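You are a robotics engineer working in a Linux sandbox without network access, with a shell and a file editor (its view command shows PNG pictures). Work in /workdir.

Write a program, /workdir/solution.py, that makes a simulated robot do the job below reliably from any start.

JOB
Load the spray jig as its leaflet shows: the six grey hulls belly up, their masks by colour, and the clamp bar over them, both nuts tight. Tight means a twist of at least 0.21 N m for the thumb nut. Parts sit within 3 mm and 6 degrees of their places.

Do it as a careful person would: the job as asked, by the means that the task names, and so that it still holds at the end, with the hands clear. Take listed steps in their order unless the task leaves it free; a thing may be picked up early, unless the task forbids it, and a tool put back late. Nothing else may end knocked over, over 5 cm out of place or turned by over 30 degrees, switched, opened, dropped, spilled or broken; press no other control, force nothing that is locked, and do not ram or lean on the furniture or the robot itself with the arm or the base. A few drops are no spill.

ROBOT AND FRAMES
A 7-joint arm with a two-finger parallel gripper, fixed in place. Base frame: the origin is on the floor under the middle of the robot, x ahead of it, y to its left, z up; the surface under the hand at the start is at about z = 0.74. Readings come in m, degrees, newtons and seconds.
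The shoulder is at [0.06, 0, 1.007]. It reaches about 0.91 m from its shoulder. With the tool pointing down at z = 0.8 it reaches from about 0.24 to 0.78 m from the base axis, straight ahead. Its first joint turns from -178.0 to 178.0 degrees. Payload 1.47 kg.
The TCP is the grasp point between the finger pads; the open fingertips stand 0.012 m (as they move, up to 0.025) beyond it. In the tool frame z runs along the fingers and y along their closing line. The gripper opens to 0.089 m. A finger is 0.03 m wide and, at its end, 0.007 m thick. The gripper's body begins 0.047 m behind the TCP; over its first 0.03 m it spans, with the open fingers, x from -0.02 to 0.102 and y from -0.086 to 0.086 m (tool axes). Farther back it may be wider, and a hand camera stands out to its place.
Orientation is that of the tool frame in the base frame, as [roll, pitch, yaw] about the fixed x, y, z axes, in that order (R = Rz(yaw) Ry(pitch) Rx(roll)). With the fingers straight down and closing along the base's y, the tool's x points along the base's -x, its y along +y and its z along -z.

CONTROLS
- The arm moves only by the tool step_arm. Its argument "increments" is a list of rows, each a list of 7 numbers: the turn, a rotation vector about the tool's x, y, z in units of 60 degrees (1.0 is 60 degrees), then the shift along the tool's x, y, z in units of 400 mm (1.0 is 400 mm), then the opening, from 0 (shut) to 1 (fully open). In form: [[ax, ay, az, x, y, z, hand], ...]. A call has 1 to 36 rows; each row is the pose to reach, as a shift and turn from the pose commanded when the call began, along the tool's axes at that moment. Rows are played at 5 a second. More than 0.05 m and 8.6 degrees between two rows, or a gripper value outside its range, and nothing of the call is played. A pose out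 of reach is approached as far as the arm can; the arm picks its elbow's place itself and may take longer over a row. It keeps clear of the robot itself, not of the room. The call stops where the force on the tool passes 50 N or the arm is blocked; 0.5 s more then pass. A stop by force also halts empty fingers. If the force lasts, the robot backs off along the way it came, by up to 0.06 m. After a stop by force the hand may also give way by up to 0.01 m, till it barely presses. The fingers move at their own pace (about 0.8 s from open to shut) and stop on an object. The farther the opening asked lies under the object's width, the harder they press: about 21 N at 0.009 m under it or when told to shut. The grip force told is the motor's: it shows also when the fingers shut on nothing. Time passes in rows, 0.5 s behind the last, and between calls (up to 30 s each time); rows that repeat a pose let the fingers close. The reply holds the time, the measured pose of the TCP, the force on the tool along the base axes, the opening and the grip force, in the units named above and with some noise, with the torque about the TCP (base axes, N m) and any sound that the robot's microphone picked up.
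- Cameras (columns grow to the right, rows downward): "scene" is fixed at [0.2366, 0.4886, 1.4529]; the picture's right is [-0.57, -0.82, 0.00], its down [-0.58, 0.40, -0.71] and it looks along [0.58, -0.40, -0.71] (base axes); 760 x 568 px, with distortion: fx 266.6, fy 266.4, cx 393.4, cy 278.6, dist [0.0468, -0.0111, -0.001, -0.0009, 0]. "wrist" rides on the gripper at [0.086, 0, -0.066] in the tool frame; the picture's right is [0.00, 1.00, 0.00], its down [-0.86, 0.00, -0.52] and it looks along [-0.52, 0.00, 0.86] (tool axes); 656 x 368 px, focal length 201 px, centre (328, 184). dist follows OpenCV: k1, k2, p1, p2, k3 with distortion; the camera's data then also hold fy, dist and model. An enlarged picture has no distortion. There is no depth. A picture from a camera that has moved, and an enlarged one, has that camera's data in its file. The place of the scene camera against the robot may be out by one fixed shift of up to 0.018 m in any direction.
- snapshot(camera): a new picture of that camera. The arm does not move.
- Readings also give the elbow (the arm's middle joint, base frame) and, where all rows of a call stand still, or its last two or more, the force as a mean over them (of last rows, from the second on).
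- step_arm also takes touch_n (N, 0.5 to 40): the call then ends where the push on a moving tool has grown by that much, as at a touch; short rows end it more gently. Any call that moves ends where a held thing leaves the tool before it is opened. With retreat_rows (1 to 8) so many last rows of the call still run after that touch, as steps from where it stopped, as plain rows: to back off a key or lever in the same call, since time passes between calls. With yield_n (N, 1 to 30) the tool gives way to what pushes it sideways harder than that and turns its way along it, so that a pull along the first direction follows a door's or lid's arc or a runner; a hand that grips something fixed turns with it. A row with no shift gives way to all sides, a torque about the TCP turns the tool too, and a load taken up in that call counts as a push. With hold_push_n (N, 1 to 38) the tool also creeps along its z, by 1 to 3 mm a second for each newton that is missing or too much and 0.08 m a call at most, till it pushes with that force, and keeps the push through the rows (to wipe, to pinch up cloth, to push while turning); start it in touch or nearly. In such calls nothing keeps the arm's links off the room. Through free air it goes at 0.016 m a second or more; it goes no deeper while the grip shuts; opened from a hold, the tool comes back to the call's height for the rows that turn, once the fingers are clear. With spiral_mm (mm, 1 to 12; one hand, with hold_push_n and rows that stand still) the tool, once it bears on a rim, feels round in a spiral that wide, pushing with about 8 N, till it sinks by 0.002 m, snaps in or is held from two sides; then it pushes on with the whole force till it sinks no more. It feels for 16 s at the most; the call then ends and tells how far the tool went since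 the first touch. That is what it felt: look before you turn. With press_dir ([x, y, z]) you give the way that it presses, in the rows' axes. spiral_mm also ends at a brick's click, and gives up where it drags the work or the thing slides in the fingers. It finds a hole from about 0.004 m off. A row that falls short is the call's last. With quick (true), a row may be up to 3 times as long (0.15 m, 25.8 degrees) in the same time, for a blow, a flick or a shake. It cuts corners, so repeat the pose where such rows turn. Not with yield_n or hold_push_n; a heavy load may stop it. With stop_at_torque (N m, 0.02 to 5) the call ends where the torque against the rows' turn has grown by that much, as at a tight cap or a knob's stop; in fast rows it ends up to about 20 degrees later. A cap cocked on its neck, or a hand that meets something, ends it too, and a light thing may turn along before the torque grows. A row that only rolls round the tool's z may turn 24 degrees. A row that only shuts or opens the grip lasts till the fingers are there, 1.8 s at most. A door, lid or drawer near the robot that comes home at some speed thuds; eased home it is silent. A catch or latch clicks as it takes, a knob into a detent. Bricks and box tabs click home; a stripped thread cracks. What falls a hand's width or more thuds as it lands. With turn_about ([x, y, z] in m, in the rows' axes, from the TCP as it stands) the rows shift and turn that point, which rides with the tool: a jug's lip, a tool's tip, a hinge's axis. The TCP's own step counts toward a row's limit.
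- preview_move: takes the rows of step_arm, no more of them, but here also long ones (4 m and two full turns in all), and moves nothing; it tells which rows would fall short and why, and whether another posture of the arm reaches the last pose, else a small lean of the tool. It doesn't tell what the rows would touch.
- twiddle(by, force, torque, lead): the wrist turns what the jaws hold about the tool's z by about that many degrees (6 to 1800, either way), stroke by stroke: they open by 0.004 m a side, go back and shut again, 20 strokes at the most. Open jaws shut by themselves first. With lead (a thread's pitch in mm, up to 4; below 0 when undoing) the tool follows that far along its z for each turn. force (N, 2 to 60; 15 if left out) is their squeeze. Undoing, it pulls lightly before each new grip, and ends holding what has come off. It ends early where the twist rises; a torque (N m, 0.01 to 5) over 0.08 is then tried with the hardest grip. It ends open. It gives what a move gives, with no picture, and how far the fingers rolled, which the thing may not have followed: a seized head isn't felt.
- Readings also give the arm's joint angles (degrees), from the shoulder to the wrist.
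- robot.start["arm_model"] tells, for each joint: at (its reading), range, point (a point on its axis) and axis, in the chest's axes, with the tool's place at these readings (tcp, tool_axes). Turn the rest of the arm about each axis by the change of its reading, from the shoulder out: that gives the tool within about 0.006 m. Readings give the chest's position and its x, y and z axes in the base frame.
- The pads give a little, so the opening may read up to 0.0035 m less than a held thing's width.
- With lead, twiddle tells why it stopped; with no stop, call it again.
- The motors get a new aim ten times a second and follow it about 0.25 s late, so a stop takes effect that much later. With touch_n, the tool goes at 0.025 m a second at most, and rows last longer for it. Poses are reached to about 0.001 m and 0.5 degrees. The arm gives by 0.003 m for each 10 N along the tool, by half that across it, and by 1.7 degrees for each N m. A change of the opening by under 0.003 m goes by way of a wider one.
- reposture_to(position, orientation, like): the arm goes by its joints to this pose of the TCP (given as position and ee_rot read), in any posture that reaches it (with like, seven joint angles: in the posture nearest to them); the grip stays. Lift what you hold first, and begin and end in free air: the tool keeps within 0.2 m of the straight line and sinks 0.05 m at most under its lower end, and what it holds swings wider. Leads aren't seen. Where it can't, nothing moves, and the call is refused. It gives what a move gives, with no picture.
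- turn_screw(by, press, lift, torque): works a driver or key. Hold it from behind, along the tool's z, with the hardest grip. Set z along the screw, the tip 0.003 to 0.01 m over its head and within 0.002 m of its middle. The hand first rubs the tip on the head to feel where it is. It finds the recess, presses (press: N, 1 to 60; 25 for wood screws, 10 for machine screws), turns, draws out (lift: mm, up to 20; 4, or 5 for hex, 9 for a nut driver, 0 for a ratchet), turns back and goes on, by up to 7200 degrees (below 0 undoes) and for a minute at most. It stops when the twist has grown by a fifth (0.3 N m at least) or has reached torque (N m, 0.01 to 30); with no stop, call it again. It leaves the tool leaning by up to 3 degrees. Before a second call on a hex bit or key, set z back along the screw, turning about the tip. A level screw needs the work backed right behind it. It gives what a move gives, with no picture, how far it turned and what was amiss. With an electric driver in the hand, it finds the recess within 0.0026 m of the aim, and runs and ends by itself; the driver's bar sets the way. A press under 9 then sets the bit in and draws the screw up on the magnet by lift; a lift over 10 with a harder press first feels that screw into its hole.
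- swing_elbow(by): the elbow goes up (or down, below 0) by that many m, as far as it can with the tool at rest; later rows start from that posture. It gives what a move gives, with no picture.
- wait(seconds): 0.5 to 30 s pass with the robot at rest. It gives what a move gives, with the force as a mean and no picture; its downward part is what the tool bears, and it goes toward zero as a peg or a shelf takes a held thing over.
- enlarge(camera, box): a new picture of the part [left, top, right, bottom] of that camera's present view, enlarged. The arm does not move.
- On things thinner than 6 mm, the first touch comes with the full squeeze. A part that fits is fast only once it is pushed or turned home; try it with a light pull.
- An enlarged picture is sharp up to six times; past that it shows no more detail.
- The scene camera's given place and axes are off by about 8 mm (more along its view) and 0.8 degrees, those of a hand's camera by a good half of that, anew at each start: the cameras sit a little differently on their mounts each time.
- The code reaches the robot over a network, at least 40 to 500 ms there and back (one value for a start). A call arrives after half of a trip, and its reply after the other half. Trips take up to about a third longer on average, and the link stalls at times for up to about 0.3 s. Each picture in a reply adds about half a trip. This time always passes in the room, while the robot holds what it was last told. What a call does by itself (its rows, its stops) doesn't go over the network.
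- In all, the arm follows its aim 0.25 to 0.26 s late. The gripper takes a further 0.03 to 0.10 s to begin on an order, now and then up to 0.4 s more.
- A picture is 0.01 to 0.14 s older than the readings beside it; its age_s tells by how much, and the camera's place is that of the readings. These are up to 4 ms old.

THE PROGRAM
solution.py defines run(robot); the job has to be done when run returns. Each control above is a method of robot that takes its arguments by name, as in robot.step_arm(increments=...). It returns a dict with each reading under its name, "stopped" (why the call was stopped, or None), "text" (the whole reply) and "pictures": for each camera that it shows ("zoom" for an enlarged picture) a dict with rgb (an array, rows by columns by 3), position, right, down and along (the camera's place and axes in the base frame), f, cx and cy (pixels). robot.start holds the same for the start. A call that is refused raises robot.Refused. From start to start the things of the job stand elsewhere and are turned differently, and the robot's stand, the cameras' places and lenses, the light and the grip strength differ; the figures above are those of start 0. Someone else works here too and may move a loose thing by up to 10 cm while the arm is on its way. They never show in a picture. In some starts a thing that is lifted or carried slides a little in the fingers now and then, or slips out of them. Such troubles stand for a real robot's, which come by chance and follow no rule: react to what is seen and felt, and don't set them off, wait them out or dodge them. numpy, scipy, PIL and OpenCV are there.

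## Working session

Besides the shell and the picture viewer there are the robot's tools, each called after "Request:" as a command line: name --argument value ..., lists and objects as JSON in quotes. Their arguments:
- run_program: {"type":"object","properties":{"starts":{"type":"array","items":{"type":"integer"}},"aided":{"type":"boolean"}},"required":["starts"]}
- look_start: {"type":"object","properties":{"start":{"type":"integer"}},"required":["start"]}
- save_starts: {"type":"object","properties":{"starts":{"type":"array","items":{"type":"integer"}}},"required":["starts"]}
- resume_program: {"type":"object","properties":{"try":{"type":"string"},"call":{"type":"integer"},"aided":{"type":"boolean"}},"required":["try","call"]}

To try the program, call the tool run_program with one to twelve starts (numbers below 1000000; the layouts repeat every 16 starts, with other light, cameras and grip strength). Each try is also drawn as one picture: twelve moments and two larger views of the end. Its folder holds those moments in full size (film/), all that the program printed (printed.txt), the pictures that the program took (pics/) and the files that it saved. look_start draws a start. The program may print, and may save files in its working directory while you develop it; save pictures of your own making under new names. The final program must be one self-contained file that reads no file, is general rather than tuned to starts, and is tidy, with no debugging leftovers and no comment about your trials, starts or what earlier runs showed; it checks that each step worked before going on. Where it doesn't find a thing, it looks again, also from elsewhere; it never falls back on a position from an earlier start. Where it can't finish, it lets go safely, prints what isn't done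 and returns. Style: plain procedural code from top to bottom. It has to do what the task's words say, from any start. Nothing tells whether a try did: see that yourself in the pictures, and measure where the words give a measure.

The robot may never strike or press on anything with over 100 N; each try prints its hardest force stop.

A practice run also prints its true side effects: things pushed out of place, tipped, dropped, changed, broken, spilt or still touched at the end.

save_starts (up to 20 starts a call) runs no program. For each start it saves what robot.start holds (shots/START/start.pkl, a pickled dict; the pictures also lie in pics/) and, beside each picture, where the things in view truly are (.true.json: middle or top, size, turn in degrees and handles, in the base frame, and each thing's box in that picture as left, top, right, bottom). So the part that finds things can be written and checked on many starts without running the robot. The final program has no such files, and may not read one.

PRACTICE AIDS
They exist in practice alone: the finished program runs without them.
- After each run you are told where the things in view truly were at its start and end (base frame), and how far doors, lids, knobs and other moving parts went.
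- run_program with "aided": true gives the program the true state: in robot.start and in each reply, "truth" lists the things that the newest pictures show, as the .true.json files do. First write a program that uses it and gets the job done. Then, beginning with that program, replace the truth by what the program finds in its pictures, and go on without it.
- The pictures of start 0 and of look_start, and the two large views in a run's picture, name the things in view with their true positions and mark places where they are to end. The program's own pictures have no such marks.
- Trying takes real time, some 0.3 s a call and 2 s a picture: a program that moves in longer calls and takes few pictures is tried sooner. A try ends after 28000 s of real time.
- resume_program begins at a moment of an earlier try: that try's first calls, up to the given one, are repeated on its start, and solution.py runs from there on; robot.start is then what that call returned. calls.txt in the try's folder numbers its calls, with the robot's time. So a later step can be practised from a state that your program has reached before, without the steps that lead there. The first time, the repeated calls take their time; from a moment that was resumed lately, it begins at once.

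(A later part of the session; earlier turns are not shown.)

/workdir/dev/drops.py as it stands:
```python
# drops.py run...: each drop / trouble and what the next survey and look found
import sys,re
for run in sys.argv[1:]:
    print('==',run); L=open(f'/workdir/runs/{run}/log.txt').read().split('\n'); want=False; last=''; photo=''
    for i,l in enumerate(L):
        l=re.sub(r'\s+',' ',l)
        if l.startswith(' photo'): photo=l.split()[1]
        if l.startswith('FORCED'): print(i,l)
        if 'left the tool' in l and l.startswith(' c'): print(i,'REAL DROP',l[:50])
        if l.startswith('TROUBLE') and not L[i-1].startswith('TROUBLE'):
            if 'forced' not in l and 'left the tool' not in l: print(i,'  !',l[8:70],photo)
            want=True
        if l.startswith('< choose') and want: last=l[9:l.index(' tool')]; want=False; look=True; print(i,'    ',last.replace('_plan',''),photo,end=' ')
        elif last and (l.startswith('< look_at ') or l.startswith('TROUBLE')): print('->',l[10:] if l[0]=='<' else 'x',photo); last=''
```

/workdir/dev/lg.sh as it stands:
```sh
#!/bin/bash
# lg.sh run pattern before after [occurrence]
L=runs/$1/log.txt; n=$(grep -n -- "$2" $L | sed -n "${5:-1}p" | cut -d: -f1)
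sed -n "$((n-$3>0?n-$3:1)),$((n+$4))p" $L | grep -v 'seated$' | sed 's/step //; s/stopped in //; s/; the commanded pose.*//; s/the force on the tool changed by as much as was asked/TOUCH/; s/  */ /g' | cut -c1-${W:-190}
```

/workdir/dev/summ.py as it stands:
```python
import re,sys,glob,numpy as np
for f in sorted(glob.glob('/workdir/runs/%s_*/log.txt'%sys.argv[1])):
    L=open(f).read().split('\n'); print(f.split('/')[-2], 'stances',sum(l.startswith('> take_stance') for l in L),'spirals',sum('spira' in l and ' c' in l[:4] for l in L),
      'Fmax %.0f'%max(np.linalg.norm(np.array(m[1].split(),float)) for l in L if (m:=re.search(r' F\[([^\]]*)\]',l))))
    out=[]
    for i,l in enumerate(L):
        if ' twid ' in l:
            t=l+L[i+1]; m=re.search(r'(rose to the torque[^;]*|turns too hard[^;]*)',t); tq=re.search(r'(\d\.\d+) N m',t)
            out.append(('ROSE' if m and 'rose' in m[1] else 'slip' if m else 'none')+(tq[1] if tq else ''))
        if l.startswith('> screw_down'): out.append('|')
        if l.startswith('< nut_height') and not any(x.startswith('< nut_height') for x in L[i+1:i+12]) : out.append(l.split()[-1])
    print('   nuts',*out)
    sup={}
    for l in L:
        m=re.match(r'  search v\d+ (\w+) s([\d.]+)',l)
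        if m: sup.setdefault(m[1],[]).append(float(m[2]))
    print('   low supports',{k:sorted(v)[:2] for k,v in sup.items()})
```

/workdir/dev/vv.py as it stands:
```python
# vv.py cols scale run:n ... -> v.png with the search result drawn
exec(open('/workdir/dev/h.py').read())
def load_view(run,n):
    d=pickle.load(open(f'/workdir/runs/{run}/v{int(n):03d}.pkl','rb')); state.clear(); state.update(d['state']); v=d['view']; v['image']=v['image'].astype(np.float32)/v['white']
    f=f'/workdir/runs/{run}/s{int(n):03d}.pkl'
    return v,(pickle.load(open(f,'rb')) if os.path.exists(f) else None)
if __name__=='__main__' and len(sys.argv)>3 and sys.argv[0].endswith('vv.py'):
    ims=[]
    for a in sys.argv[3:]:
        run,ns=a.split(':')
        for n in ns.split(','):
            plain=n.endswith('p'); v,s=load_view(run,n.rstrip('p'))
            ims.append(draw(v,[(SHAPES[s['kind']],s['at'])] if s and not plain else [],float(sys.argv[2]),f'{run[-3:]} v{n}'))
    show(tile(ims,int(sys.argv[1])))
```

Request:
run_program --starts '[128,129,130,131,133,134]'

```text
start 128: the program ran to its end; ended at 2191 s after 854 calls; force stops 1, the hardest at 50 N; side effects: none; picture: runs/027_start128/film.png
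truly, at the start (base frame, m): spray jig middle [0.423, 0.01, 0.775], turned -90.0 degrees; primed hull middle [0.257, 0.346, 0.749], turned -100.0 degrees; primed hull middle [0.335, 0.372, 0.749], turned -77.0 degrees; primed hull middle [0.416, 0.393, 0.749], turned -94.0 degrees; primed hull middle [0.495, 0.38, 0.749], turned -92.0 degrees; primed hull middle [0.555, 0.345, 0.749], turned -91.0 degrees; primed hull middle [0.632, 0.369, 0.749], turned 113.0 degrees; spray mask middle [0.42, -0.334, 0.754], turned -92.0 degrees; spray mask middle [0.269, -0.306, 0.754], turned -101.0 degrees; spray mask middle [0.344, -0.325, 0.754], turned -91.0 degrees; spray mask middle [0.55, -0.355, 0.754], turned -89.0 degrees; spray mask middle [0.635, -0.321, 0.754], turned -85.0 degrees; spray mask middle [0.485, -0.33, 0.754], turned -90.0 degrees; clamp bar middle [0.313, 0.01, 0.758], turned -90.0 degrees; spacer sleeve middle [0.355, 0.274, 0.758], turned 92.0 degrees; thick washer middle [0.259, 0.035, 0.755], turned 90.0 degrees
truly, at the end (base frame, m): spray jig middle [0.422, 0.01, 0.775], turned -90.0 degrees; primed hull middle [0.423, 0.106, 0.761], turned 0.0 degrees; primed hull middle [0.421, -0.15, 0.761], turned 0.0 degrees; primed hull middle [0.423, -0.086, 0.761], turned 0.0 degrees; primed hull middle [0.422, 0.17, 0.761], turned 0.0 degrees; primed hull middle [0.422, -0.022, 0.761], turned 0.0 degrees; primed hull middle [0.422, 0.043, 0.761], turned 0.0 degrees; spray mask middle [0.423, 0.17, 0.775], turned 0.0 degrees; spray mask middle [0.422, 0.106, 0.775], turned 0.0 degrees; spray mask middle [0.422, 0.042, 0.775], turned 0.0 degrees; spray mask middle [0.422, -0.022, 0.775], turned 0.0 degrees; spray mask middle [0.422, -0.085, 0.775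], turned 0.0 degrees; spray mask middle [0.421, -0.15, 0.775], turned 0.0 degrees; clamp bar middle [0.422, 0.01, 0.793], turned -90.0 degrees; spacer sleeve middle [0.423, 0.223, 0.77], turned 78.0 degrees; spacer sleeve middle [0.422, -0.202, 0.77], turned -96.0 degrees
Setback: a hull is not where it was thought to be.
Setback: something is in the way of the hand.
Setback: a move was cut short: stopped in row 25: the force on the tool passed its limit at 50 N (the readings are from after the stop); the commanded pose is now the measured one.
Setback: something is in the way of the hand.
Setback: something is in the way of the hand.
Setback: something is in the way of the hand.
Setback: something is in the way of the hand.
Setback: something is in the way of the hand.
The jig is loaded and both nuts are tight.

start 129: the program ran to its end; ended at 1537 s after 754 calls; force stops 0; side effects: none; picture: runs/027_start129/film.png
truly, at the start (base frame, m): spray jig middle [0.473, 0.01, 0.775], turned -90.0 degrees; primed hull middle [0.31, 0.326, 0.749], turned -99.0 degrees; primed hull middle [0.386, 0.341, 0.749], turned -105.0 degrees; primed hull middle [0.465, 0.328, 0.749], turned -91.0 degrees; primed hull middle [0.535, 0.329, 0.749], turned -79.0 degrees; primed hull middle [0.607, 0.361, 0.749], turned -84.0 degrees; primed hull middle [0.685, 0.346, 0.749], turned 92.0 degrees; spray mask middle [0.46, -0.325, 0.754], turned 91.0 degrees; spray mask middle [0.299, -0.279, 0.754], turned -91.0 degrees; spray mask middle [0.369, -0.327, 0.754], turned -85.0 degrees; spray mask middle [0.603, -0.304, 0.754], turned -94.0 degrees; spray mask middle [0.674, -0.337, 0.754], turned -90.0 degrees; spray mask middle [0.524, -0.334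, 0.754], turned -89.0 degrees; clamp bar middle [0.367, 0.009, 0.758], turned -89.0 degrees; spacer sleeve middle [0.266, -0.025, 0.758], turned -41.0 degrees; thick washer middle [0.313, 0.033, 0.755], turned 91.0 degrees
truly, at the end (base frame, m): spray jig middle [0.473, 0.01, 0.775], turned -90.0 degrees; primed hull middle [0.473, 0.106, 0.761], turned 0.0 degrees; primed hull middle [0.472, -0.15, 0.761], turned 0.0 degrees; primed hull middle [0.474, -0.086, 0.761], turned 0.0 degrees; primed hull middle [0.473, -0.021, 0.761], turned 0.0 degrees; primed hull middle [0.474, 0.042, 0.761], turned 0.0 degrees; primed hull middle [0.474, 0.17, 0.761], turned 0.0 degrees; spray mask middle [0.473, 0.17, 0.775], turned 180.0 degrees; spray mask middle [0.473, 0.106, 0.775], turned 0.0 degrees; spray mask middle [0.473, 0.042, 0.775], turned 0.0 degrees; spray mask middle [0.472, -0.022, 0.775], turned 0.0 degrees; spray mask middle [0.473, -0.086, 0.775], turned 0.0 degrees; spray mask middle [0.473, -0.15, 0.775], turned 0.0 degrees; clamp bar middle [0.473, 0.011, 0.793], turned -90.0 degrees; spacer sleeve middle [0.473, 0.223, 0.77], turned 18.0 degrees; spacer sleeve middle [0.472, -0.202, 0.77], turned 141.0 degrees
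Setback: a mask is not where it was thought to be.
The jig is loaded and both nuts are tight.

start 130: the program ran to its end; ended at 1463 s after 719 calls; force stops 0; side effects: none; picture: runs/027_start130/film.png
truly, at the start (base frame, m): spray jig middle [0.398, 0.342, 0.775], turned -45.0 degrees; primed hull middle [0.04, 0.471, 0.749], turned 158.0 degrees; primed hull middle [0.09, 0.535, 0.749], turned -40.0 degrees; primed hull middle [0.174, 0.547, 0.749], turned -36.0 degrees; primed hull middle [0.248, 0.616, 0.749], turned -31.0 degrees; primed hull middle [0.304, 0.678, 0.749], turned 137.0 degrees; primed hull middle [0.314, 0.762, 0.749], turned 135.0 degrees; spray mask middle [0.628, 0.101, 0.754], turned -50.0 degrees; spray mask middle [0.532, -0.007, 0.754], turned -51.0 degrees; spray mask middle [0.583, 0.046, 0.754], turned -43.0 degrees; spray mask middle [0.714, 0.215, 0.754], turned -43.0 degrees; spray mask middle [0.756, 0.273, 0.754], turned 130.0 degrees; spray mask middle [0.682, 0.145, 0.754], turned -45.0 degrees; clamp bar middle [0.32, 0.264, 0.758], turned -45.0 degrees; spacer sleeve middle [0.083, 0.366, 0.758], turned -66.0 degrees; thick washer middle [0.264, 0.243, 0.755], turned 135.0 degrees
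truly, at the end (base frame, m): spray jig middle [0.398, 0.341, 0.775], turned -45.0 degrees; primed hull middle [0.511, 0.229, 0.761], turned 45.0 degrees; primed hull middle [0.465, 0.273, 0.761], turned 45.0 degrees; primed hull middle [0.421, 0.32, 0.761], turned 45.0 degrees; primed hull middle [0.376, 0.365, 0.761], turned 45.0 degrees; primed hull middle [0.33, 0.41, 0.761], turned 45.0 degrees; primed hull middle [0.286, 0.456, 0.761], turned 45.0 degrees; spray mask middle [0.285, 0.455, 0.775], turned 45.0 degrees; spray mask middle [0.33, 0.409, 0.775], turned 44.0 degrees; spray mask middle [0.375, 0.365, 0.775], turned 45.0 degrees; spray mask middle [0.42, 0.319, 0.775], turned 45.0 degrees; spray mask middle [0.465, 0.274, 0.775], turned -135.0 degrees; spray mask middle [0.511, 0.228, 0.775], turned 45.0 degrees; clamp bar middle [0.398, 0.342, 0.793], turned -45.0 degrees; spacer sleeve middle [0.249, 0.492, 0.77], turned -82.0 degrees; thumb nut middle [0.248, 0.492, 0.807], turned -50.0 degrees
Setback: a hull is not where it was thought to be.
The jig is loaded and both nuts are tight.

start 131: the program ran to its end; ended at 1244 s after 668 calls; force stops 0; side effects: none; picture: runs/027_start131/film.png
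truly, at the start (base frame, m): spray jig middle [0.433, 0.306, 0.775], turned -45.0 degrees; primed hull middle [0.112, 0.401, 0.749], turned -35.0 degrees; primed hull middle [0.162, 0.478, 0.749], turned -48.0 degrees; primed hull middle [0.166, 0.561, 0.749], turned -48.0 degrees; primed hull middle [0.268, 0.571, 0.749], turned -43.0 degrees; primed hull middle [0.29, 0.636, 0.749], turned -46.0 degrees; primed hull middle [0.365, 0.676, 0.749], turned 169.0 degrees; spray mask middle [0.671, 0.05, 0.754], turned -41.0 degrees; spray mask middle [0.527, -0.042, 0.754], turned -54.0 degrees; spray mask middle [0.598, 0.008, 0.754], turned 139.0 degrees; spray mask middle [0.767, 0.159, 0.754], turned -46.0 degrees; spray mask middle [0.83, 0.197, 0.754], turned -39.0 degrees; spray mask middle [0.731, 0.094, 0.754], turned -42.0 degrees; clamp bar middle [0.356, 0.228, 0.758], turned -45.0 degrees; spacer sleeve middle [0.057, 0.478, 0.758], turned -134.0 degrees; thick washer middle [0.3, 0.208, 0.755], turned 135.0 degrees
truly, at the end (base frame, m): spray jig middle [0.433, 0.306, 0.775], turned -45.0 degrees; primed hull middle [0.547, 0.192, 0.761], turned 45.0 degrees; primed hull middle [0.5, 0.236, 0.761], turned 45.0 degrees; primed hull middle [0.456, 0.283, 0.761], turned 45.0 degrees; primed hull middle [0.411, 0.329, 0.761], turned 45.0 degrees; primed hull middle [0.366, 0.374, 0.761], turned 45.0 degrees; primed hull middle [0.321, 0.42, 0.761], turned 45.0 degrees; spray mask middle [0.32, 0.419, 0.775], turned 45.0 degrees; spray mask middle [0.366, 0.374, 0.775], turned 45.0 degrees; spray mask middle [0.411, 0.328, 0.775], turned -135.0 degrees; spray mask middle [0.455, 0.283, 0.775], turned -135.0 degrees; spray mask middle [0.501, 0.238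, 0.775], turned -135.0 degrees; spray mask middle [0.546, 0.193, 0.775], turned 44.0 degrees; clamp bar middle [0.433, 0.305, 0.793], turned -45.0 degrees; spacer sleeve middle [0.284, 0.456, 0.77], turned -149.0 degrees; thumb nut middle [0.284, 0.456, 0.807], turned 119.0 degrees
The jig is loaded and both nuts are tight.

start 133: the program ran to its end; ended at 1428 s after 709 calls; force stops 0; side effects: none; picture: runs/027_start133/film.png
truly, at the start (base frame, m): spray jig middle [0.363, 0.377, 0.775], turned -45.0 degrees; primed hull middle [0.002, 0.505, 0.749], turned -42.0 degrees; primed hull middle [0.026, 0.568, 0.749], turned -45.0 degrees; primed hull middle [0.098, 0.581, 0.749], turned -44.0 degrees; primed hull middle [0.179, 0.635, 0.749], turned -21.0 degrees; primed hull middle [0.22, 0.71, 0.749], turned -48.0 degrees; primed hull middle [0.282, 0.75, 0.749], turned -44.0 degrees; spray mask middle [0.598, 0.131, 0.754], turned -47.0 degrees; spray mask middle [0.452, 0.048, 0.754], turned -43.0 degrees; spray mask middle [0.582, 0.011, 0.754], turned -46.0 degrees; spray mask middle [0.687, 0.237, 0.754], turned -41.0 degrees; spray mask middle [0.75, 0.295, 0.754], turned -39.0 degrees; spray mask middle [0.647, 0.18, 0.754], turned -45.0 degrees; clamp bar middle [0.265, 0.309, 0.758], turned -46.0 degrees; spacer sleeve middle [0.059, 0.666, 0.758], turned -43.0 degrees; thick washer middle [0.209, 0.289, 0.755], turned 134.0 degrees
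truly, at the end (base frame, m): spray jig middle [0.362, 0.376, 0.775], turned -45.0 degrees; primed hull middle [0.476, 0.264, 0.761], turned 45.0 degrees; primed hull middle [0.431, 0.309, 0.761], turned 45.0 degrees; primed hull middle [0.385, 0.353, 0.761], turned 45.0 degrees; primed hull middle [0.34, 0.399, 0.761], turned 45.0 degrees; primed hull middle [0.295, 0.445, 0.761], turned 45.0 degrees; primed hull middle [0.249, 0.489, 0.761], turned 45.0 degrees; spray mask middle [0.249, 0.49, 0.775], turned 45.0 degrees; spray mask middle [0.294, 0.444, 0.775], turned 45.0 degrees; spray mask middle [0.339, 0.399, 0.775], turned 45.0 degrees; spray mask middle [0.384, 0.354, 0.775], turned 45.0 degrees; spray mask middle [0.431, 0.309, 0.775], turned 45.0 degrees; spray mask middle [0.476, 0.263, 0.775], turned 45.0 degrees; clamp bar middle [0.362, 0.377, 0.793], turned -45.0 degrees; spacer sleeve middle [0.212, 0.526, 0.77], turned -43.0 degrees; spacer sleeve middle [0.512, 0.226, 0.77], turned 23.0 degrees
The jig is loaded and both nuts are tight.

start 134: the program ran to its end; ended at 1559 s after 692 calls; force stops 0; side effects: none; picture: runs/027_start134/film.png
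truly, at the start (base frame, m): spray jig middle [0.473, -0.04, 0.775], turned -90.0 degrees; primed hull middle [0.303, 0.325, 0.749], turned 58.0 degrees; primed hull middle [0.392, 0.312, 0.749], turned -88.0 degrees; primed hull middle [0.46, 0.296, 0.749], turned -91.0 degrees; primed hull middle [0.532, 0.339, 0.749], turned -94.0 degrees; primed hull middle [0.603, 0.242, 0.749], turned -75.0 degrees; primed hull middle [0.691, 0.302, 0.749], turned -91.0 degrees; spray mask middle [0.465, -0.38, 0.754], turned -92.0 degrees; spray mask middle [0.308, -0.373, 0.754], turned -85.0 degrees; spray mask middle [0.382, -0.359, 0.754], turned -93.0 degrees; spray mask middle [0.607, -0.393, 0.754], turned -89.0 degrees; spray mask middle [0.679, -0.361, 0.754], turned -83.0 degrees; spray mask middle [0.535, -0.38, 0.754], turned -90.0 degrees; clamp bar middle [0.363, -0.04, 0.758], turned -90.0 degrees; spacer sleeve middle [0.322, 0.216, 0.758], turned 130.0 degrees; thick washer middle [0.309, -0.015, 0.755], turned 90.0 degrees
truly, at the end (base frame, m): spray jig middle [0.473, -0.04, 0.775], turned -90.0 degrees; primed hull middle [0.473, -0.2, 0.761], turned 0.0 degrees; primed hull middle [0.473, -0.136, 0.761], turned 0.0 degrees; primed hull middle [0.473, -0.072, 0.761], turned 0.0 degrees; primed hull middle [0.474, -0.009, 0.761], turned 0.0 degrees; primed hull middle [0.474, 0.056, 0.761], turned 0.0 degrees; primed hull middle [0.473, 0.12, 0.761], turned 0.0 degrees; spray mask middle [0.473, 0.12, 0.775], turned 0.0 degrees; spray mask middle [0.473, 0.055, 0.775], turned 0.0 degrees; spray mask middle [0.473, -0.008, 0.775], turned 0.0 degrees; spray mask middle [0.473, -0.072, 0.775], turned 0.0 degrees; spray mask middle [0.472, -0.136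, 0.775], turned 0.0 degrees; spray mask middle [0.473, -0.2, 0.775], turned 0.0 degrees; clamp bar middle [0.472, -0.041, 0.793], turned -90.0 degrees; spacer sleeve middle [0.473, 0.172, 0.77], turned 115.0 degrees; thumb nut middle [0.473, 0.172, 0.807], turned -81.0 degrees
The jig is loaded and both nuts are tight.
```

```bash
cd /workdir; python dev/summ.py 027 | grep -v "nuts"; python dev/phase2.py 027_start128 027_start129 027_start130 027_start131 027_start133 027_start134;  python dev/drops.py 027_start128 | cut -c1-200; W=170 dev/lg.sh 027_start128 "TROUBLE.*in the way" 14 6
```

```text
027_start128 stances 1 spirals 3 Fmax 9
   low supports {'hull': [0.01, 0.56], 'mask': [0.63, 0.66], 'sleeve': [0.46, 0.5], 'bar': [0.76], 'washer': [0.57, 0.59], 'nut': [0.47, 0.49]}
027_start129 stances 1 spirals 3 Fmax 8
   low supports {'hull': [0.65, 0.66], 'mask': [0.09, 0.72], 'sleeve': [0.53, 0.55], 'bar': [0.86], 'washer': [0.63, 0.64], 'nut': [0.52, 0.53]}
027_start130 stances 2 spirals 5 Fmax 8
   low supports {'hull': [0.09, 0.64], 'mask': [0.55, 0.69], 'sleeve': [0.55, 0.57], 'bar': [0.79], 'washer': [0.62, 0.66], 'nut': [0.25, 0.46]}
027_start131 stances 2 spirals 4 Fmax 9
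   low supports {'hull': [0.67, 0.7], 'mask': [0.66, 0.71], 'sleeve': [0.58, 0.62], 'bar': [0.86], 'washer': [0.63, 0.67], 'nut': [0.55, 0.56]}
027_start133 stances 2 spirals 1 Fmax 11
   low supports {'hull': [0.6, 0.61], 'mask': [0.68, 0.69], 'sleeve': [0.45, 0.46], 'bar': [0.78], 'washer': [0.56, 0.58], 'nut': [0.3, 0.46]}
027_start134 stances 1 spirals 1 Fmax 9
   low supports {'hull': [0.64, 0.7], 'mask': [0.71, 0.72], 'sleeve': [0.57, 0.61], 'bar': [0.86], 'washer': [0.65, 0.66], 'nut': [0.36, 0.44]}
027_start128 
  |  H1.3 ; h0.02 H0.5 +7.8; h0.13 H0.3 +9.4; h0.23 H0.2 +5.6; h0.22 H0.1 +4.4; h0.20 H0.2 +3.2; h0.15 H0.2 +2.4; R H-0.2 +2.9; 
  | h-0.01 H1.1 ; h0.02 H0.4 +6.2; h0.15 H0.1 +12.0; h0.15 H-0.0 +5.2; h0.20 H0.1 +4.4; h0.17 H-0.3 +3.4; h0.18 H-0.1 +2.9; R H0.1 +9.2;
027_start129 
  | h0.02 H0.6 ; h0.14 H0.3 +11.5; h0.16 H-0.0 +4.9; h0.13 H0.3 +4.8; h0.05 H0.1 +3.2; h0.06 H0.1 +2.6; h0.00 H0.2 +2.4; h0.12 H-0.1 +2.3; h0.07 H0.1 +1.7; h0.21 H0.2 +1.7; R H0.1 -1.5; 
  | h0.02 H0.7 ; h0.14 H-0.0 +10.8; h0.06 H-0.3 +5.3; h0.09 H0.2 +4.2; h0.13 H0.1 +3.4; h0.20 H-0.1 +2.6; h0.18 H0.1 +2.0; R H0.3 +12.6;
027_start130 
  |  H1.0 ; h0.17 H0.7 -0.7; h0.26 H0.4 +5.2; h0.21 H0.4 +4.7; h0.17 H0.5 +4.1; h0.19 H0.5 +3.2; R H0.7 +10.9; 
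  | h-0.03 H1.4 ; h0.01 H0.9 +6.9; h0.10 H0.4 +12.0; h0.20 H0.2 +5.4; h0.20 H0.4 +4.3; h0.16 H0.3 +4.1; h0.23 H0.2 +2.9; R H0.2 +8.4;
027_start131 
  |  H1.2 ; h0.00 H0.3 +6.0; h0.18 H0.1 +4.2; h0.18 H-0.1 +5.7; h0.20 H-0.1 +4.2; h0.22 H-0.1 +3.9; h0.21 H0.3 +3.2; R H0.1 +3.2; 
  |  H0.7 ; h0.18 H0.0 +6.8; h0.15 H0.1 +6.5; h0.23 H0.0 +4.8; h0.20 H-0.1 +3.8; h0.22 H-0.1 +3.6; R H0.2 +8.1;
027_start133 
  |  H1.4 ; h0.04 H0.9 +7.2; h0.20 H0.4 +0.3; h0.19 H0.2 +5.6; h0.22 H0.1 +4.6; h0.18 H0.4 +3.5; h0.18 H0.1 +2.9; R H0.3 +11.2; 
  | h0.00 H1.4 ; h-0.01 H0.5 +6.5; h0.17 H0.1 +1.7; h0.24 H0.0 +5.3; h0.20 H0.1 +5.0; h0.18 H0.3 +3.9; h0.18 H0.2 +2.8; t H0.2 +3.8; t H0.1 +8.6; R H0.0 +1.9;
027_start134 
  |  H1.3 ; h-0.01 H0.6 +7.4; h0.19 H-0.3 +11.7; h0.21 H0.3 +5.7; h0.13 H-0.1 +4.2; h0.16 H-0.4 +3.4; h0.10 H-0.0 +3.1; R H-0.1 +8.1; 
  | h0.01 H0.5 ; h0.14 H0.2 +9.1; h0.17 H0.0 +5.1; h0.16 H-0.1 +4.2; h0.09 H0.0 +3.4; h0.11 H0.3 +3.1; t H-0.2 +7.8; R H-0.1 +7.6;
== 027_start128
131   ! look_at a hull is not where it was thought to be v018
175      seating hull grey [-335.4 120.9 740.1] y-0.8 l0.0 v024 -> hull [-335.4 121.7 739.8] y-0.7 l0.2 v025
214   ! pick_up something is in the way of the hand v028
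258      seating hull grey [-359.7 198. 740.1] y-156.9 l0.0 v034 -> hull [-359.7 199. 739.7] y-157.1 l0.0 v041
312   ! pick_up something is in the way of the hand v041
356      seating hull grey [-359.3 198. 740.1] y-156.9 l0.0 v047 -> hull [-359.8 199.1 739.7] y-157.1 l0.1 v048
365   ! pick_up something is in the way of the hand v048
409      seating hull grey [-359.5 198. 740.1] y-157.0 l0.0 v054 -> hull [-359.7 198.9 739.7] y-157.1 l0.0 v055
418   ! pick_up something is in the way of the hand v055
462      seating hull grey [-359.8 198.2 740.1] y-156.9 l0.0 v061 -> hull [-359.7 198.9 739.8] y-157.1 l0.2 v062
782   ! pick_up something is in the way of the hand v093
826      seating mask green [330.8 205.3 739.9] y5.2 l0.0 v099 -> mask [330.7 205.3 740.4] y5.0 l0.4 v100
835   ! pick_up something is in the way of the hand v100
879      seating mask green [330.6 205.4 740. ] y5.2 l0.0 v106 -> mask [330.9 205.2 740.4] y5.0 l0.3 v107
 photo v027 c105 zoom 2.7
 search v027 hull s0.70 [ 32.4 -7.3 752. ] y90.5 l0.8 moved [ 1.4 -0.2 -0. 0. 0.8 0.2]
< look_at hull [ 32.4 -7.3 752. ] y90.5 l0.8
< put_in_place seated 3
> choose t240
< choose seating_plan hull grey [-359.7 197.9 740.1] y-156.9 l0.0 tool [-368. 194.4 769.1] y-156.9 l0.0 hy203 open 54
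 c106 t248 28 [-367.3 195.4 815.3] hy-157.0 l0.4 F[-2.7 0.2 0.2] Tz0.02 w53.8/0 q[ 18 56 28 63 -26 66 -68] m0.61,63,-78 
> look_at t248
 photo v028 c107 zoom 2.5
 search v028 hull s0.65 [-359.8 199. 740. ] y-157.1 l0.0 moved [-0.3 -1.1 -0.1 -0. -0. -0.2]
< look_at hull [-359.8 199. 740. ] y-157.1 l0.0
> pick_up t248
 c108 t251 2 [-367.7 195.4 798. ] hy-157.0 l0.3 F[-2.4 -1.1 -1.2] Tz0.01 w53.8/0 q[ 18 57 28 63 -26 65 -67] m0.61,62,-78 
 c109 t252 6 [-368.5 195.2 797.8] hy-156.9 l0.3 F[-2.1 1.7 -0.8] Tz0.08 w53.8/0 q[ 18 58 28 63 -26 65 -67] m0.61,61,-78 touch row 2: TOUCH
TROUBLE pick_up something is in the way of the hand
> let_go t252
 c110 t253 1 [-368.1 194.4 796.8] hy-156.8 l0.2 F[-5.5 -0.3 -1.5] Tz0.09 w56.9/0 q[ 18 57 28 64 -26 65 -67] m0.61,61,-79 
 c111 t255 4 [-368.1 194.1 871.1] hy-156.7 l0.1 F[-3.3 1. -2.4] Tz0.07 w56.9/0 q[ 18 53 29 59 -24 74 -69] m0.62,70,-79 
> follow_jig t255
 c112 t261 25 [ -1.1 -60.5 979. ] hy89.8 l14.6 F[ 0.3 0. -0.7] Tz0.01 w88.9/0 q[-18 -48 17 156 17 56 -11] m0.26,54,3 
 c113 t262 1 [ -1.1 -60.4 979. ] hy89.8 l14.6 F[-0.5 -0.3 -0.3] Tz0.00 w88.9/0 q[-18 -48 17 156 17 56 -11] m0.26,54,3 
```

```bash
cd /workdir; ls; wc -l src/*; ls runs | tail -12; cat dev/lg.sh; cat dev/build.sh
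```

```text
__pycache__
allstarts.txt
dev
m_scene.png
m_wrist.png
pics
runs
shots
solution.py
src
src_v1
start0
v.png
v1.png
v2.png
  162 src/a_head.py
  109 src/b_move.py
   94 src/c_shapes.py
  123 src/d_see.py
   95 src/e_jig.py
  171 src/f_find.py
  152 src/g_survey.py
  185 src/h_plan.py
  207 src/i_handle.py
   97 src/j_run.py
 1395 total
021_start137
022_start137
023_start137
024_start137
025_start137
026_start137
027_start128
027_start129
027_start130
027_start131
027_start133
027_start134
#!/bin/bash
# lg.sh run pattern before after [occurrence]
L=runs/$1/log.txt; n=$(grep -n -- "$2" $L | sed -n "${5:-1}p" | cut -d: -f1)
sed -n "$((n-$3>0?n-$3:1)),$((n+$4))p" $L | grep -v 'seated$' | sed 's/step //; s/stopped in //; s/; the commanded pose.*//; s/the force on the tool changed by as much as was asked/TOUCH/; s/  */ /g' | cut -c1-${W:-190}
#!/bin/bash
# build.sh [dev [extra python line]]
cd /workdir
cat src/*.py > solution.py
if [ "$1" = dev ]; then cat dev/hooks.py >> solution.py; echo "$2" >> solution.py; fi
python -m py_compile solution.py && wc -l solution.py
```

```bash
cd /workdir; cat src/a_head* src/b_move*
```

```text
"""Loads the spray jig: hulls, masks, spacer sleeves, clamp bar, washers and thumb nuts, in the leaflet's order.

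All work is done in the jig's frame: x along the jig, y towards its leaflet, z up from the floor.
Lengths are in metres and angles in degrees. A pose is a 4 x 4 matrix.
"""
from functools import lru_cache, partial
from itertools import permutations, product

import cv2
import numpy as np
from scipy.optimize import least_squares
from scipy.spatial.transform import Rotation

# The arm and its hand camera.
SHOULDER = np.array([0.06, 0.0, 1.007])
UPPER_ARM, FOREARM, WRIST_OFFSET, TOOL_LENGTH = 0.2977, 0.3512, 0.076, 0.2468
FULL_OPENING, FELL_SHORT = 0.0887, 'the arm fell short'
PICTURE = np.array([656, 368])
FAINT_EDGE = 0.14
CAMERA_MOUNT = np.array([[0, -0.85585, -0.51718, 0.0864], [1, 0, 0, 0], [0, -0.51718, 0.85585, -0.0657], [0, 0, 0, 1]])

# The bench and the jig.
TABLE, PLATE = 0.740, 0.752
NESTS = (-0.160, -0.096, -0.032, 0.032, 0.096, 0.160)
STUDS = (-0.212, 0.212)
LABEL_X, LABEL_Y = 0.204, -0.0566
LEAFLET_FOOT, LEAFLET_SLOPE = 0.072, 61

# How things look: size, height of the top face, height at which they lie, colours, and the least share of edges to be seen.
KINDS = {
    'bar': {'size': (0.448, 0.018, 0.008), 'face': 0.008, 'floor': 0.754, 'colours': ('blue',), 'least': 0.45},
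    'mask': {'size': (0.130, 0.0465, 0.010), 'face': 0.010, 'floor': TABLE, 'colours': ('green', 'brown', 'black'), 'least': 0.5},
    'hull': {'size': (0.100, 0.041, 0.018), 'face': 0.016, 'floor': TABLE, 'colours': ('grey',), 'least': 0.42},
    'nut': {'size': (0.028, 0.028, 0.012), 'face': 0.012, 'floor': 0.743, 'colours': ('brass',), 'least': 0.33},
    'sleeve': {'size': (0.016, 0.016, 0.037), 'face': 0.037, 'floor': 0.742, 'colours': ('cream',), 'least': 0.33},
    'washer': {'size': (0.022, 0.022, 0.004), 'face': 0.004, 'floor': 0.750, 'colours': ('grey',), 'least': 0.47},
}
KNOB, BOARD, BELLY, NUT = (0.018, 0.016, 0.028), (0.408, 0.084, 0.006), 0.0142, KINDS['nut']['size'][0]

# The leaflet's steps: where the parts go, their turn and height there, how far above that they meet the jig,
# the gap at which they may be let go, the height on the part at which it is gripped, and how the hand may be pitched to it.
STEPS = {
    'hull': {'places': NESTS, 'yaw': 90, 'seat': PLATE, 'rim': 0.005, 'gap': 0.002, 'grip': 0.010, 'pitches': (-20, 30)},
    'mask': {'places': NESTS, 'yaw': 90, 'seat': 0.761, 'rim': 0.010, 'gap': 0.0025, 'grip': 0.018, 'pitches': (-20, 50)},
    'sleeve': {'places': STUDS, 'yaw': 0, 'seat': PLATE, 'rim': 0.058, 'gap': 0.005, 'grip': 0.025, 'pitches': (-50, 50)},
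    'bar': {'places': (0.0,), 'yaw': 0, 'seat': 0.789, 'rim': 0.021, 'gap': 0.005, 'grip': 0.002, 'pitches': (0, 0)},
    'washer': {'places': STUDS, 'yaw': 0, 'seat': 0.797, 'rim': 0.013, 'gap': 0.005, 'grip': 0.0045, 'pitches': (-20, 20)},
    'nut': {'places': STUDS, 'yaw': 0, 'seat': 0.801, 'rim': 0.009, 'gap': 0.0085, 'grip': 0.008, 'pitches': (0, 0)},
}

# Ways of working: the least height of what the hand carries, how far above a part it stops to look,
# and how much it opens to let go.
CARRY, HOVER, RELEASE = 0.822, 0.045, 0.007

# Half of the wrist's stroke on a nut, the number of strokes that tighten it, and the twists in N m
# of which it must then withstand one: the lesser ones are for a grip that slips.
HALF_STROKE, HARD_STROKES, TWISTS = 132, 5, (0.29, 0.28, 0.27, 0.26, 0.25, 0.24, 0.23, 0.23)

state = {}


class Trouble(Exception):
    """A step that cannot be finished."""


# ---------------------------------------------------------------- geometry

def wrap(angle):
    return (angle + 180) % 360 - 180


def pose(x=0.0, y=0.0, z=0.0, yaw=0.0, pitch=0.0, roll=0.0):
    matrix = np.eye(4)
    matrix[:3, :3] = Rotation.from_euler('ZYX', [yaw, pitch, roll], degrees=True).as_matrix()
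    matrix[:3, 3] = x, y, z
    return matrix


def hand_pose(x, y, z, yaw, pitch=0.0, roll=0.0):
    """The tool pointing down with its camera on the side given by yaw; pitch swings the fingers to that side."""
    return pose(x, y, z, yaw, roll=180) @ pose(pitch=pitch, roll=roll)


def twist(vector):
    """The pose made of a shift and a rotation vector in radians."""
    matrix = np.eye(4)
    matrix[:3, :3] = cv2.Rodrigues(np.array(vector[3:], float))[0]
    matrix[:3, 3] = vector[:3]
    return matrix


def untwist(matrix):
    return np.r_[matrix[:3, 3], Rotation.from_matrix(matrix[:3, :3]).as_rotvec()]


def inverse(matrix):
    return np.linalg.inv(matrix)


def apply(matrix, points):
    return np.asarray(points, float) @ matrix[:3, :3].T + matrix[:3, 3]


def raised(matrix, height):
    return pose(z=height) @ matrix


def moved_to(matrix, x, y, z):
    result = matrix.copy()
    result[:3, 3] = x, y, z
    return result


def difference(a, b):
    """The distance and the angle between two poses."""
    step = untwist(inverse(a) @ b)
    return np.linalg.norm(step[:3]), np.degrees(np.linalg.norm(step[3:]))


def heading(matrix):
    return np.degrees(np.arctan2(matrix[1, 0], matrix[0, 0]))


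def lean(matrix):
    """The angle between a pose's z axis and the upright."""
    return np.degrees(np.arccos(min(1.0, abs(matrix[2, 2]))))


def hand_yaw(tool):
    return np.degrees(np.arctan2(tool[1, 1], tool[0, 1])) + 90


def shoulder():
    return apply(state['from_base'], SHOULDER)


def bearing(point):
    """The direction in which the shoulder sees a point."""
    return np.degrees(np.arctan2(point[1] - shoulder()[1], point[0] - shoulder()[0]))


def fingertip(opening):
    """How far the fingertips stand beyond the TCP."""
    return np.sqrt(0.055 ** 2 - (opening / 2 - 0.0088) ** 2) - 0.02974


def posture(tool):
    """With the elbow up: the wrist's distance from the shoulder, the wrist's bend and the last joint's angle."""
    along = tool[:3, 2]
    flange = tool[:3, 3] - TOOL_LENGTH * along - shoulder()
    forearm = np.r_[flange[:2], 0.0]
    for _ in range(6):
        across = forearm - (forearm @ along) * along
        across /= np.linalg.norm(across) + 1e-9
        wrist = flange - WRIST_OFFSET * across
        span, level = np.linalg.norm(wrist), np.linalg.norm(wrist[:2])
        corner = np.arccos(np.clip((span ** 2 + FOREARM ** 2 - UPPER_ARM ** 2) / (2 * span * FOREARM), -1, 1))
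        slope = np.arctan2(wrist[2], level) - corner - np.radians(12.75)
        forearm = np.r_[np.cos(slope) * wrist[:2] / level, np.sin(slope)]
    return span, np.degrees(np.arccos(forearm @ along)), -np.degrees(np.arctan2(across @ tool[:3, 1], across @ tool[:3, 0]))


# ---------------------------------------------------------------- moving

def note(reply):
    state['reply'] = reply
    roll, pitch, yaw = reply['ee_rot']
    state['tool'] = state['from_base'] @ pose(*reply['position'], yaw, pitch, roll)
    return reply


def play(robot, poses, opening=None, **options):
    """Runs the tool through the poses. Returns why it stopped early, or None."""
    if opening is not None:
        state['opening'] = opening
    hand = float(np.clip(state['opening'] / FULL_OPENING, 0, 1))
    for first in range(0, len(poses), 36):
        batch = poses[first:first + 36]
        steps = [untwist(inverse(state['aim']) @ target) for target in batch]
        rows = [[*(np.degrees(step[3:]) / 60).tolist(), *(step[:3] / 0.4).tolist(), hand] for step in steps]
        stopped = note(robot.step_arm(increments=rows, **options))['stopped']
        distance, angle = difference(batch[-1], state['tool'])
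        if stopped or distance > 0.008 or angle > 3:
            state['aim'] = state['tool']
            return stopped or FELL_SHORT
        # The commanded pose is not reported, so its estimate leans on the readings, the more the longer the move.
        trust = min(0.7, 0.2 + 2 * np.linalg.norm(steps[-1][:3]))
        error = untwist(inverse(batch[-1]) @ state['tool'])
        state['aim'] = batch[-1] @ twist(error * np.repeat([trust, 0.25], 3))
    return None


def line(start, end, step=0.04):
    """Poses from start to end. The hand turns the way round that keeps the last joint off its ends."""
    yaws = [bearing(at[:3, 3]) + wrap(hand_yaw(at) - bearing(at[:3, 3])) for at in (start, end)]
    swing = wrap(bearing(end[:3, 3]) - bearing(start[:3, 3])) - bearing(end[:3, 3]) + bearing(start[:3, 3])
    turn = yaws[1] - yaws[0] + swing
    if abs(wrap(turn)) < 5:
        turn = wrap(turn)
    tilt = pose(yaw=-yaws[0]) @ start
    change = untwist(inverse(tilt) @ pose(yaw=-yaws[1]) @ end)[3:]
    shift = end[:3, 3] - start[:3, 3]
    count = int(max(1, np.ceil(np.linalg.norm(shift) / step), np.ceil((abs(turn) + np.degrees(np.linalg.norm(change))) / 8.2)))
    return [moved_to(pose(yaw=yaws[0] + turn * share) @ tilt @ twist([0, 0, 0, *change * share]), *start[:3, 3] + shift * share)
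            for share in np.arange(1, count + 1) / count]


def move(robot, *targets, opening=None, step=0.04):
    """A move through free air. Upright stretches are taken slowly. An arm that lags behind gets a second chance."""
    poses = [state['aim']]
    for target in targets:
        distance, angle = difference(poses[-1], target)
        if distance > 0.002 or angle > 1 or target is targets[-1]:
            upright = np.linalg.norm(target[:2, 3] - poses[-1][:2, 3]) < 0.005
            poses += line(poses[-1], target, min(step, 0.025) if upright else step)
    stopped = play(robot, poses[1:] + poses[-1:], opening)
    if stopped == FELL_SHORT:
        reached = np.argmin([np.dot(difference(at, state['tool']), (1, 0.005)) for at in poses])
        stopped = play(robot, line(state['aim'], poses[reached], 0.01) + poses[reached:])
    if stopped:
        raise Trouble('a move was cut short: ' + stopped)


def settle(robot, target, length=0.0):
    """Feels its way to a nearby pose and nudges the tool till both ends of a thing of that length stand true."""
    if feel(robot, target, 5) and difference(state['tool'], target)[0] > 0.0035:
        raise Trouble('something is in the way of the hand')
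    for _ in range(4):
        shift, turn = (state['tool'] - target)[:3, 3], untwist(state['tool'] @ inverse(target))[5]
        if np.linalg.norm(shift) + abs(turn) * length / 2 < 0.0008 + length / 1500:
            break
        nudged = moved_to(twist([0, 0, 0, 0, 0, -0.7 * turn]) @ state['aim'], *state['aim'][:3, 3] - 0.7 * shift)
        play(robot, line(state['aim'], nudged))


def feel(robot, target, force):
    """A slow move that ends at a touch. Returns whether it did."""
    return play(robot, line(state['aim'], target, 0.005), touch_n=force) is not None


def set_fingers(robot, opening):
    play(robot, [state['aim']], opening)
    return state['reply']['width']


def hang(tool):
    """How far the fingers, and what they hold, reach below the TCP."""
    held = state['held']
    return 0.03 if held is None else tool[2, 3] - body_points({**held, 'pose': tool @ held['grip']})[:, 2].min()


def travel(robot, target, opening=None):
    """Goes up, along the bench with the hand upright, and out to the target. A target close by is reached directly.
    Small parts go slowly and in front of the jig, so that they cannot fall between its nests."""
    way, held = [state['aim'], target], state['held']
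    small = held is not None and is_round(held['kind'])
    distance, angle = difference(*way)
    if distance > 0.05 or angle > 20:
        lane = -0.12 if small else -0.05 if held is None or held['kind'] == 'bar' else 0.0
        way[1:1] = [hand_pose(np.clip(end[0, 3], -0.36, 0.36), lane, end[2, 3], hand_yaw(end)) for end in way]
        height = CARRY + max(hang(tool) for tool in way)
        way = [raised(tool, max(0, height - tool[2, 3])) for tool in way] + [target]
    move(robot, *way, opening=opening, step=0.025 if small else 0.04)


def change_frame(origin):
    """Makes the given pose the origin of all further work."""
    for name in ('from_base', 'aim', 'tool'):
        state[name] = inverse(origin) @ state[name]
```

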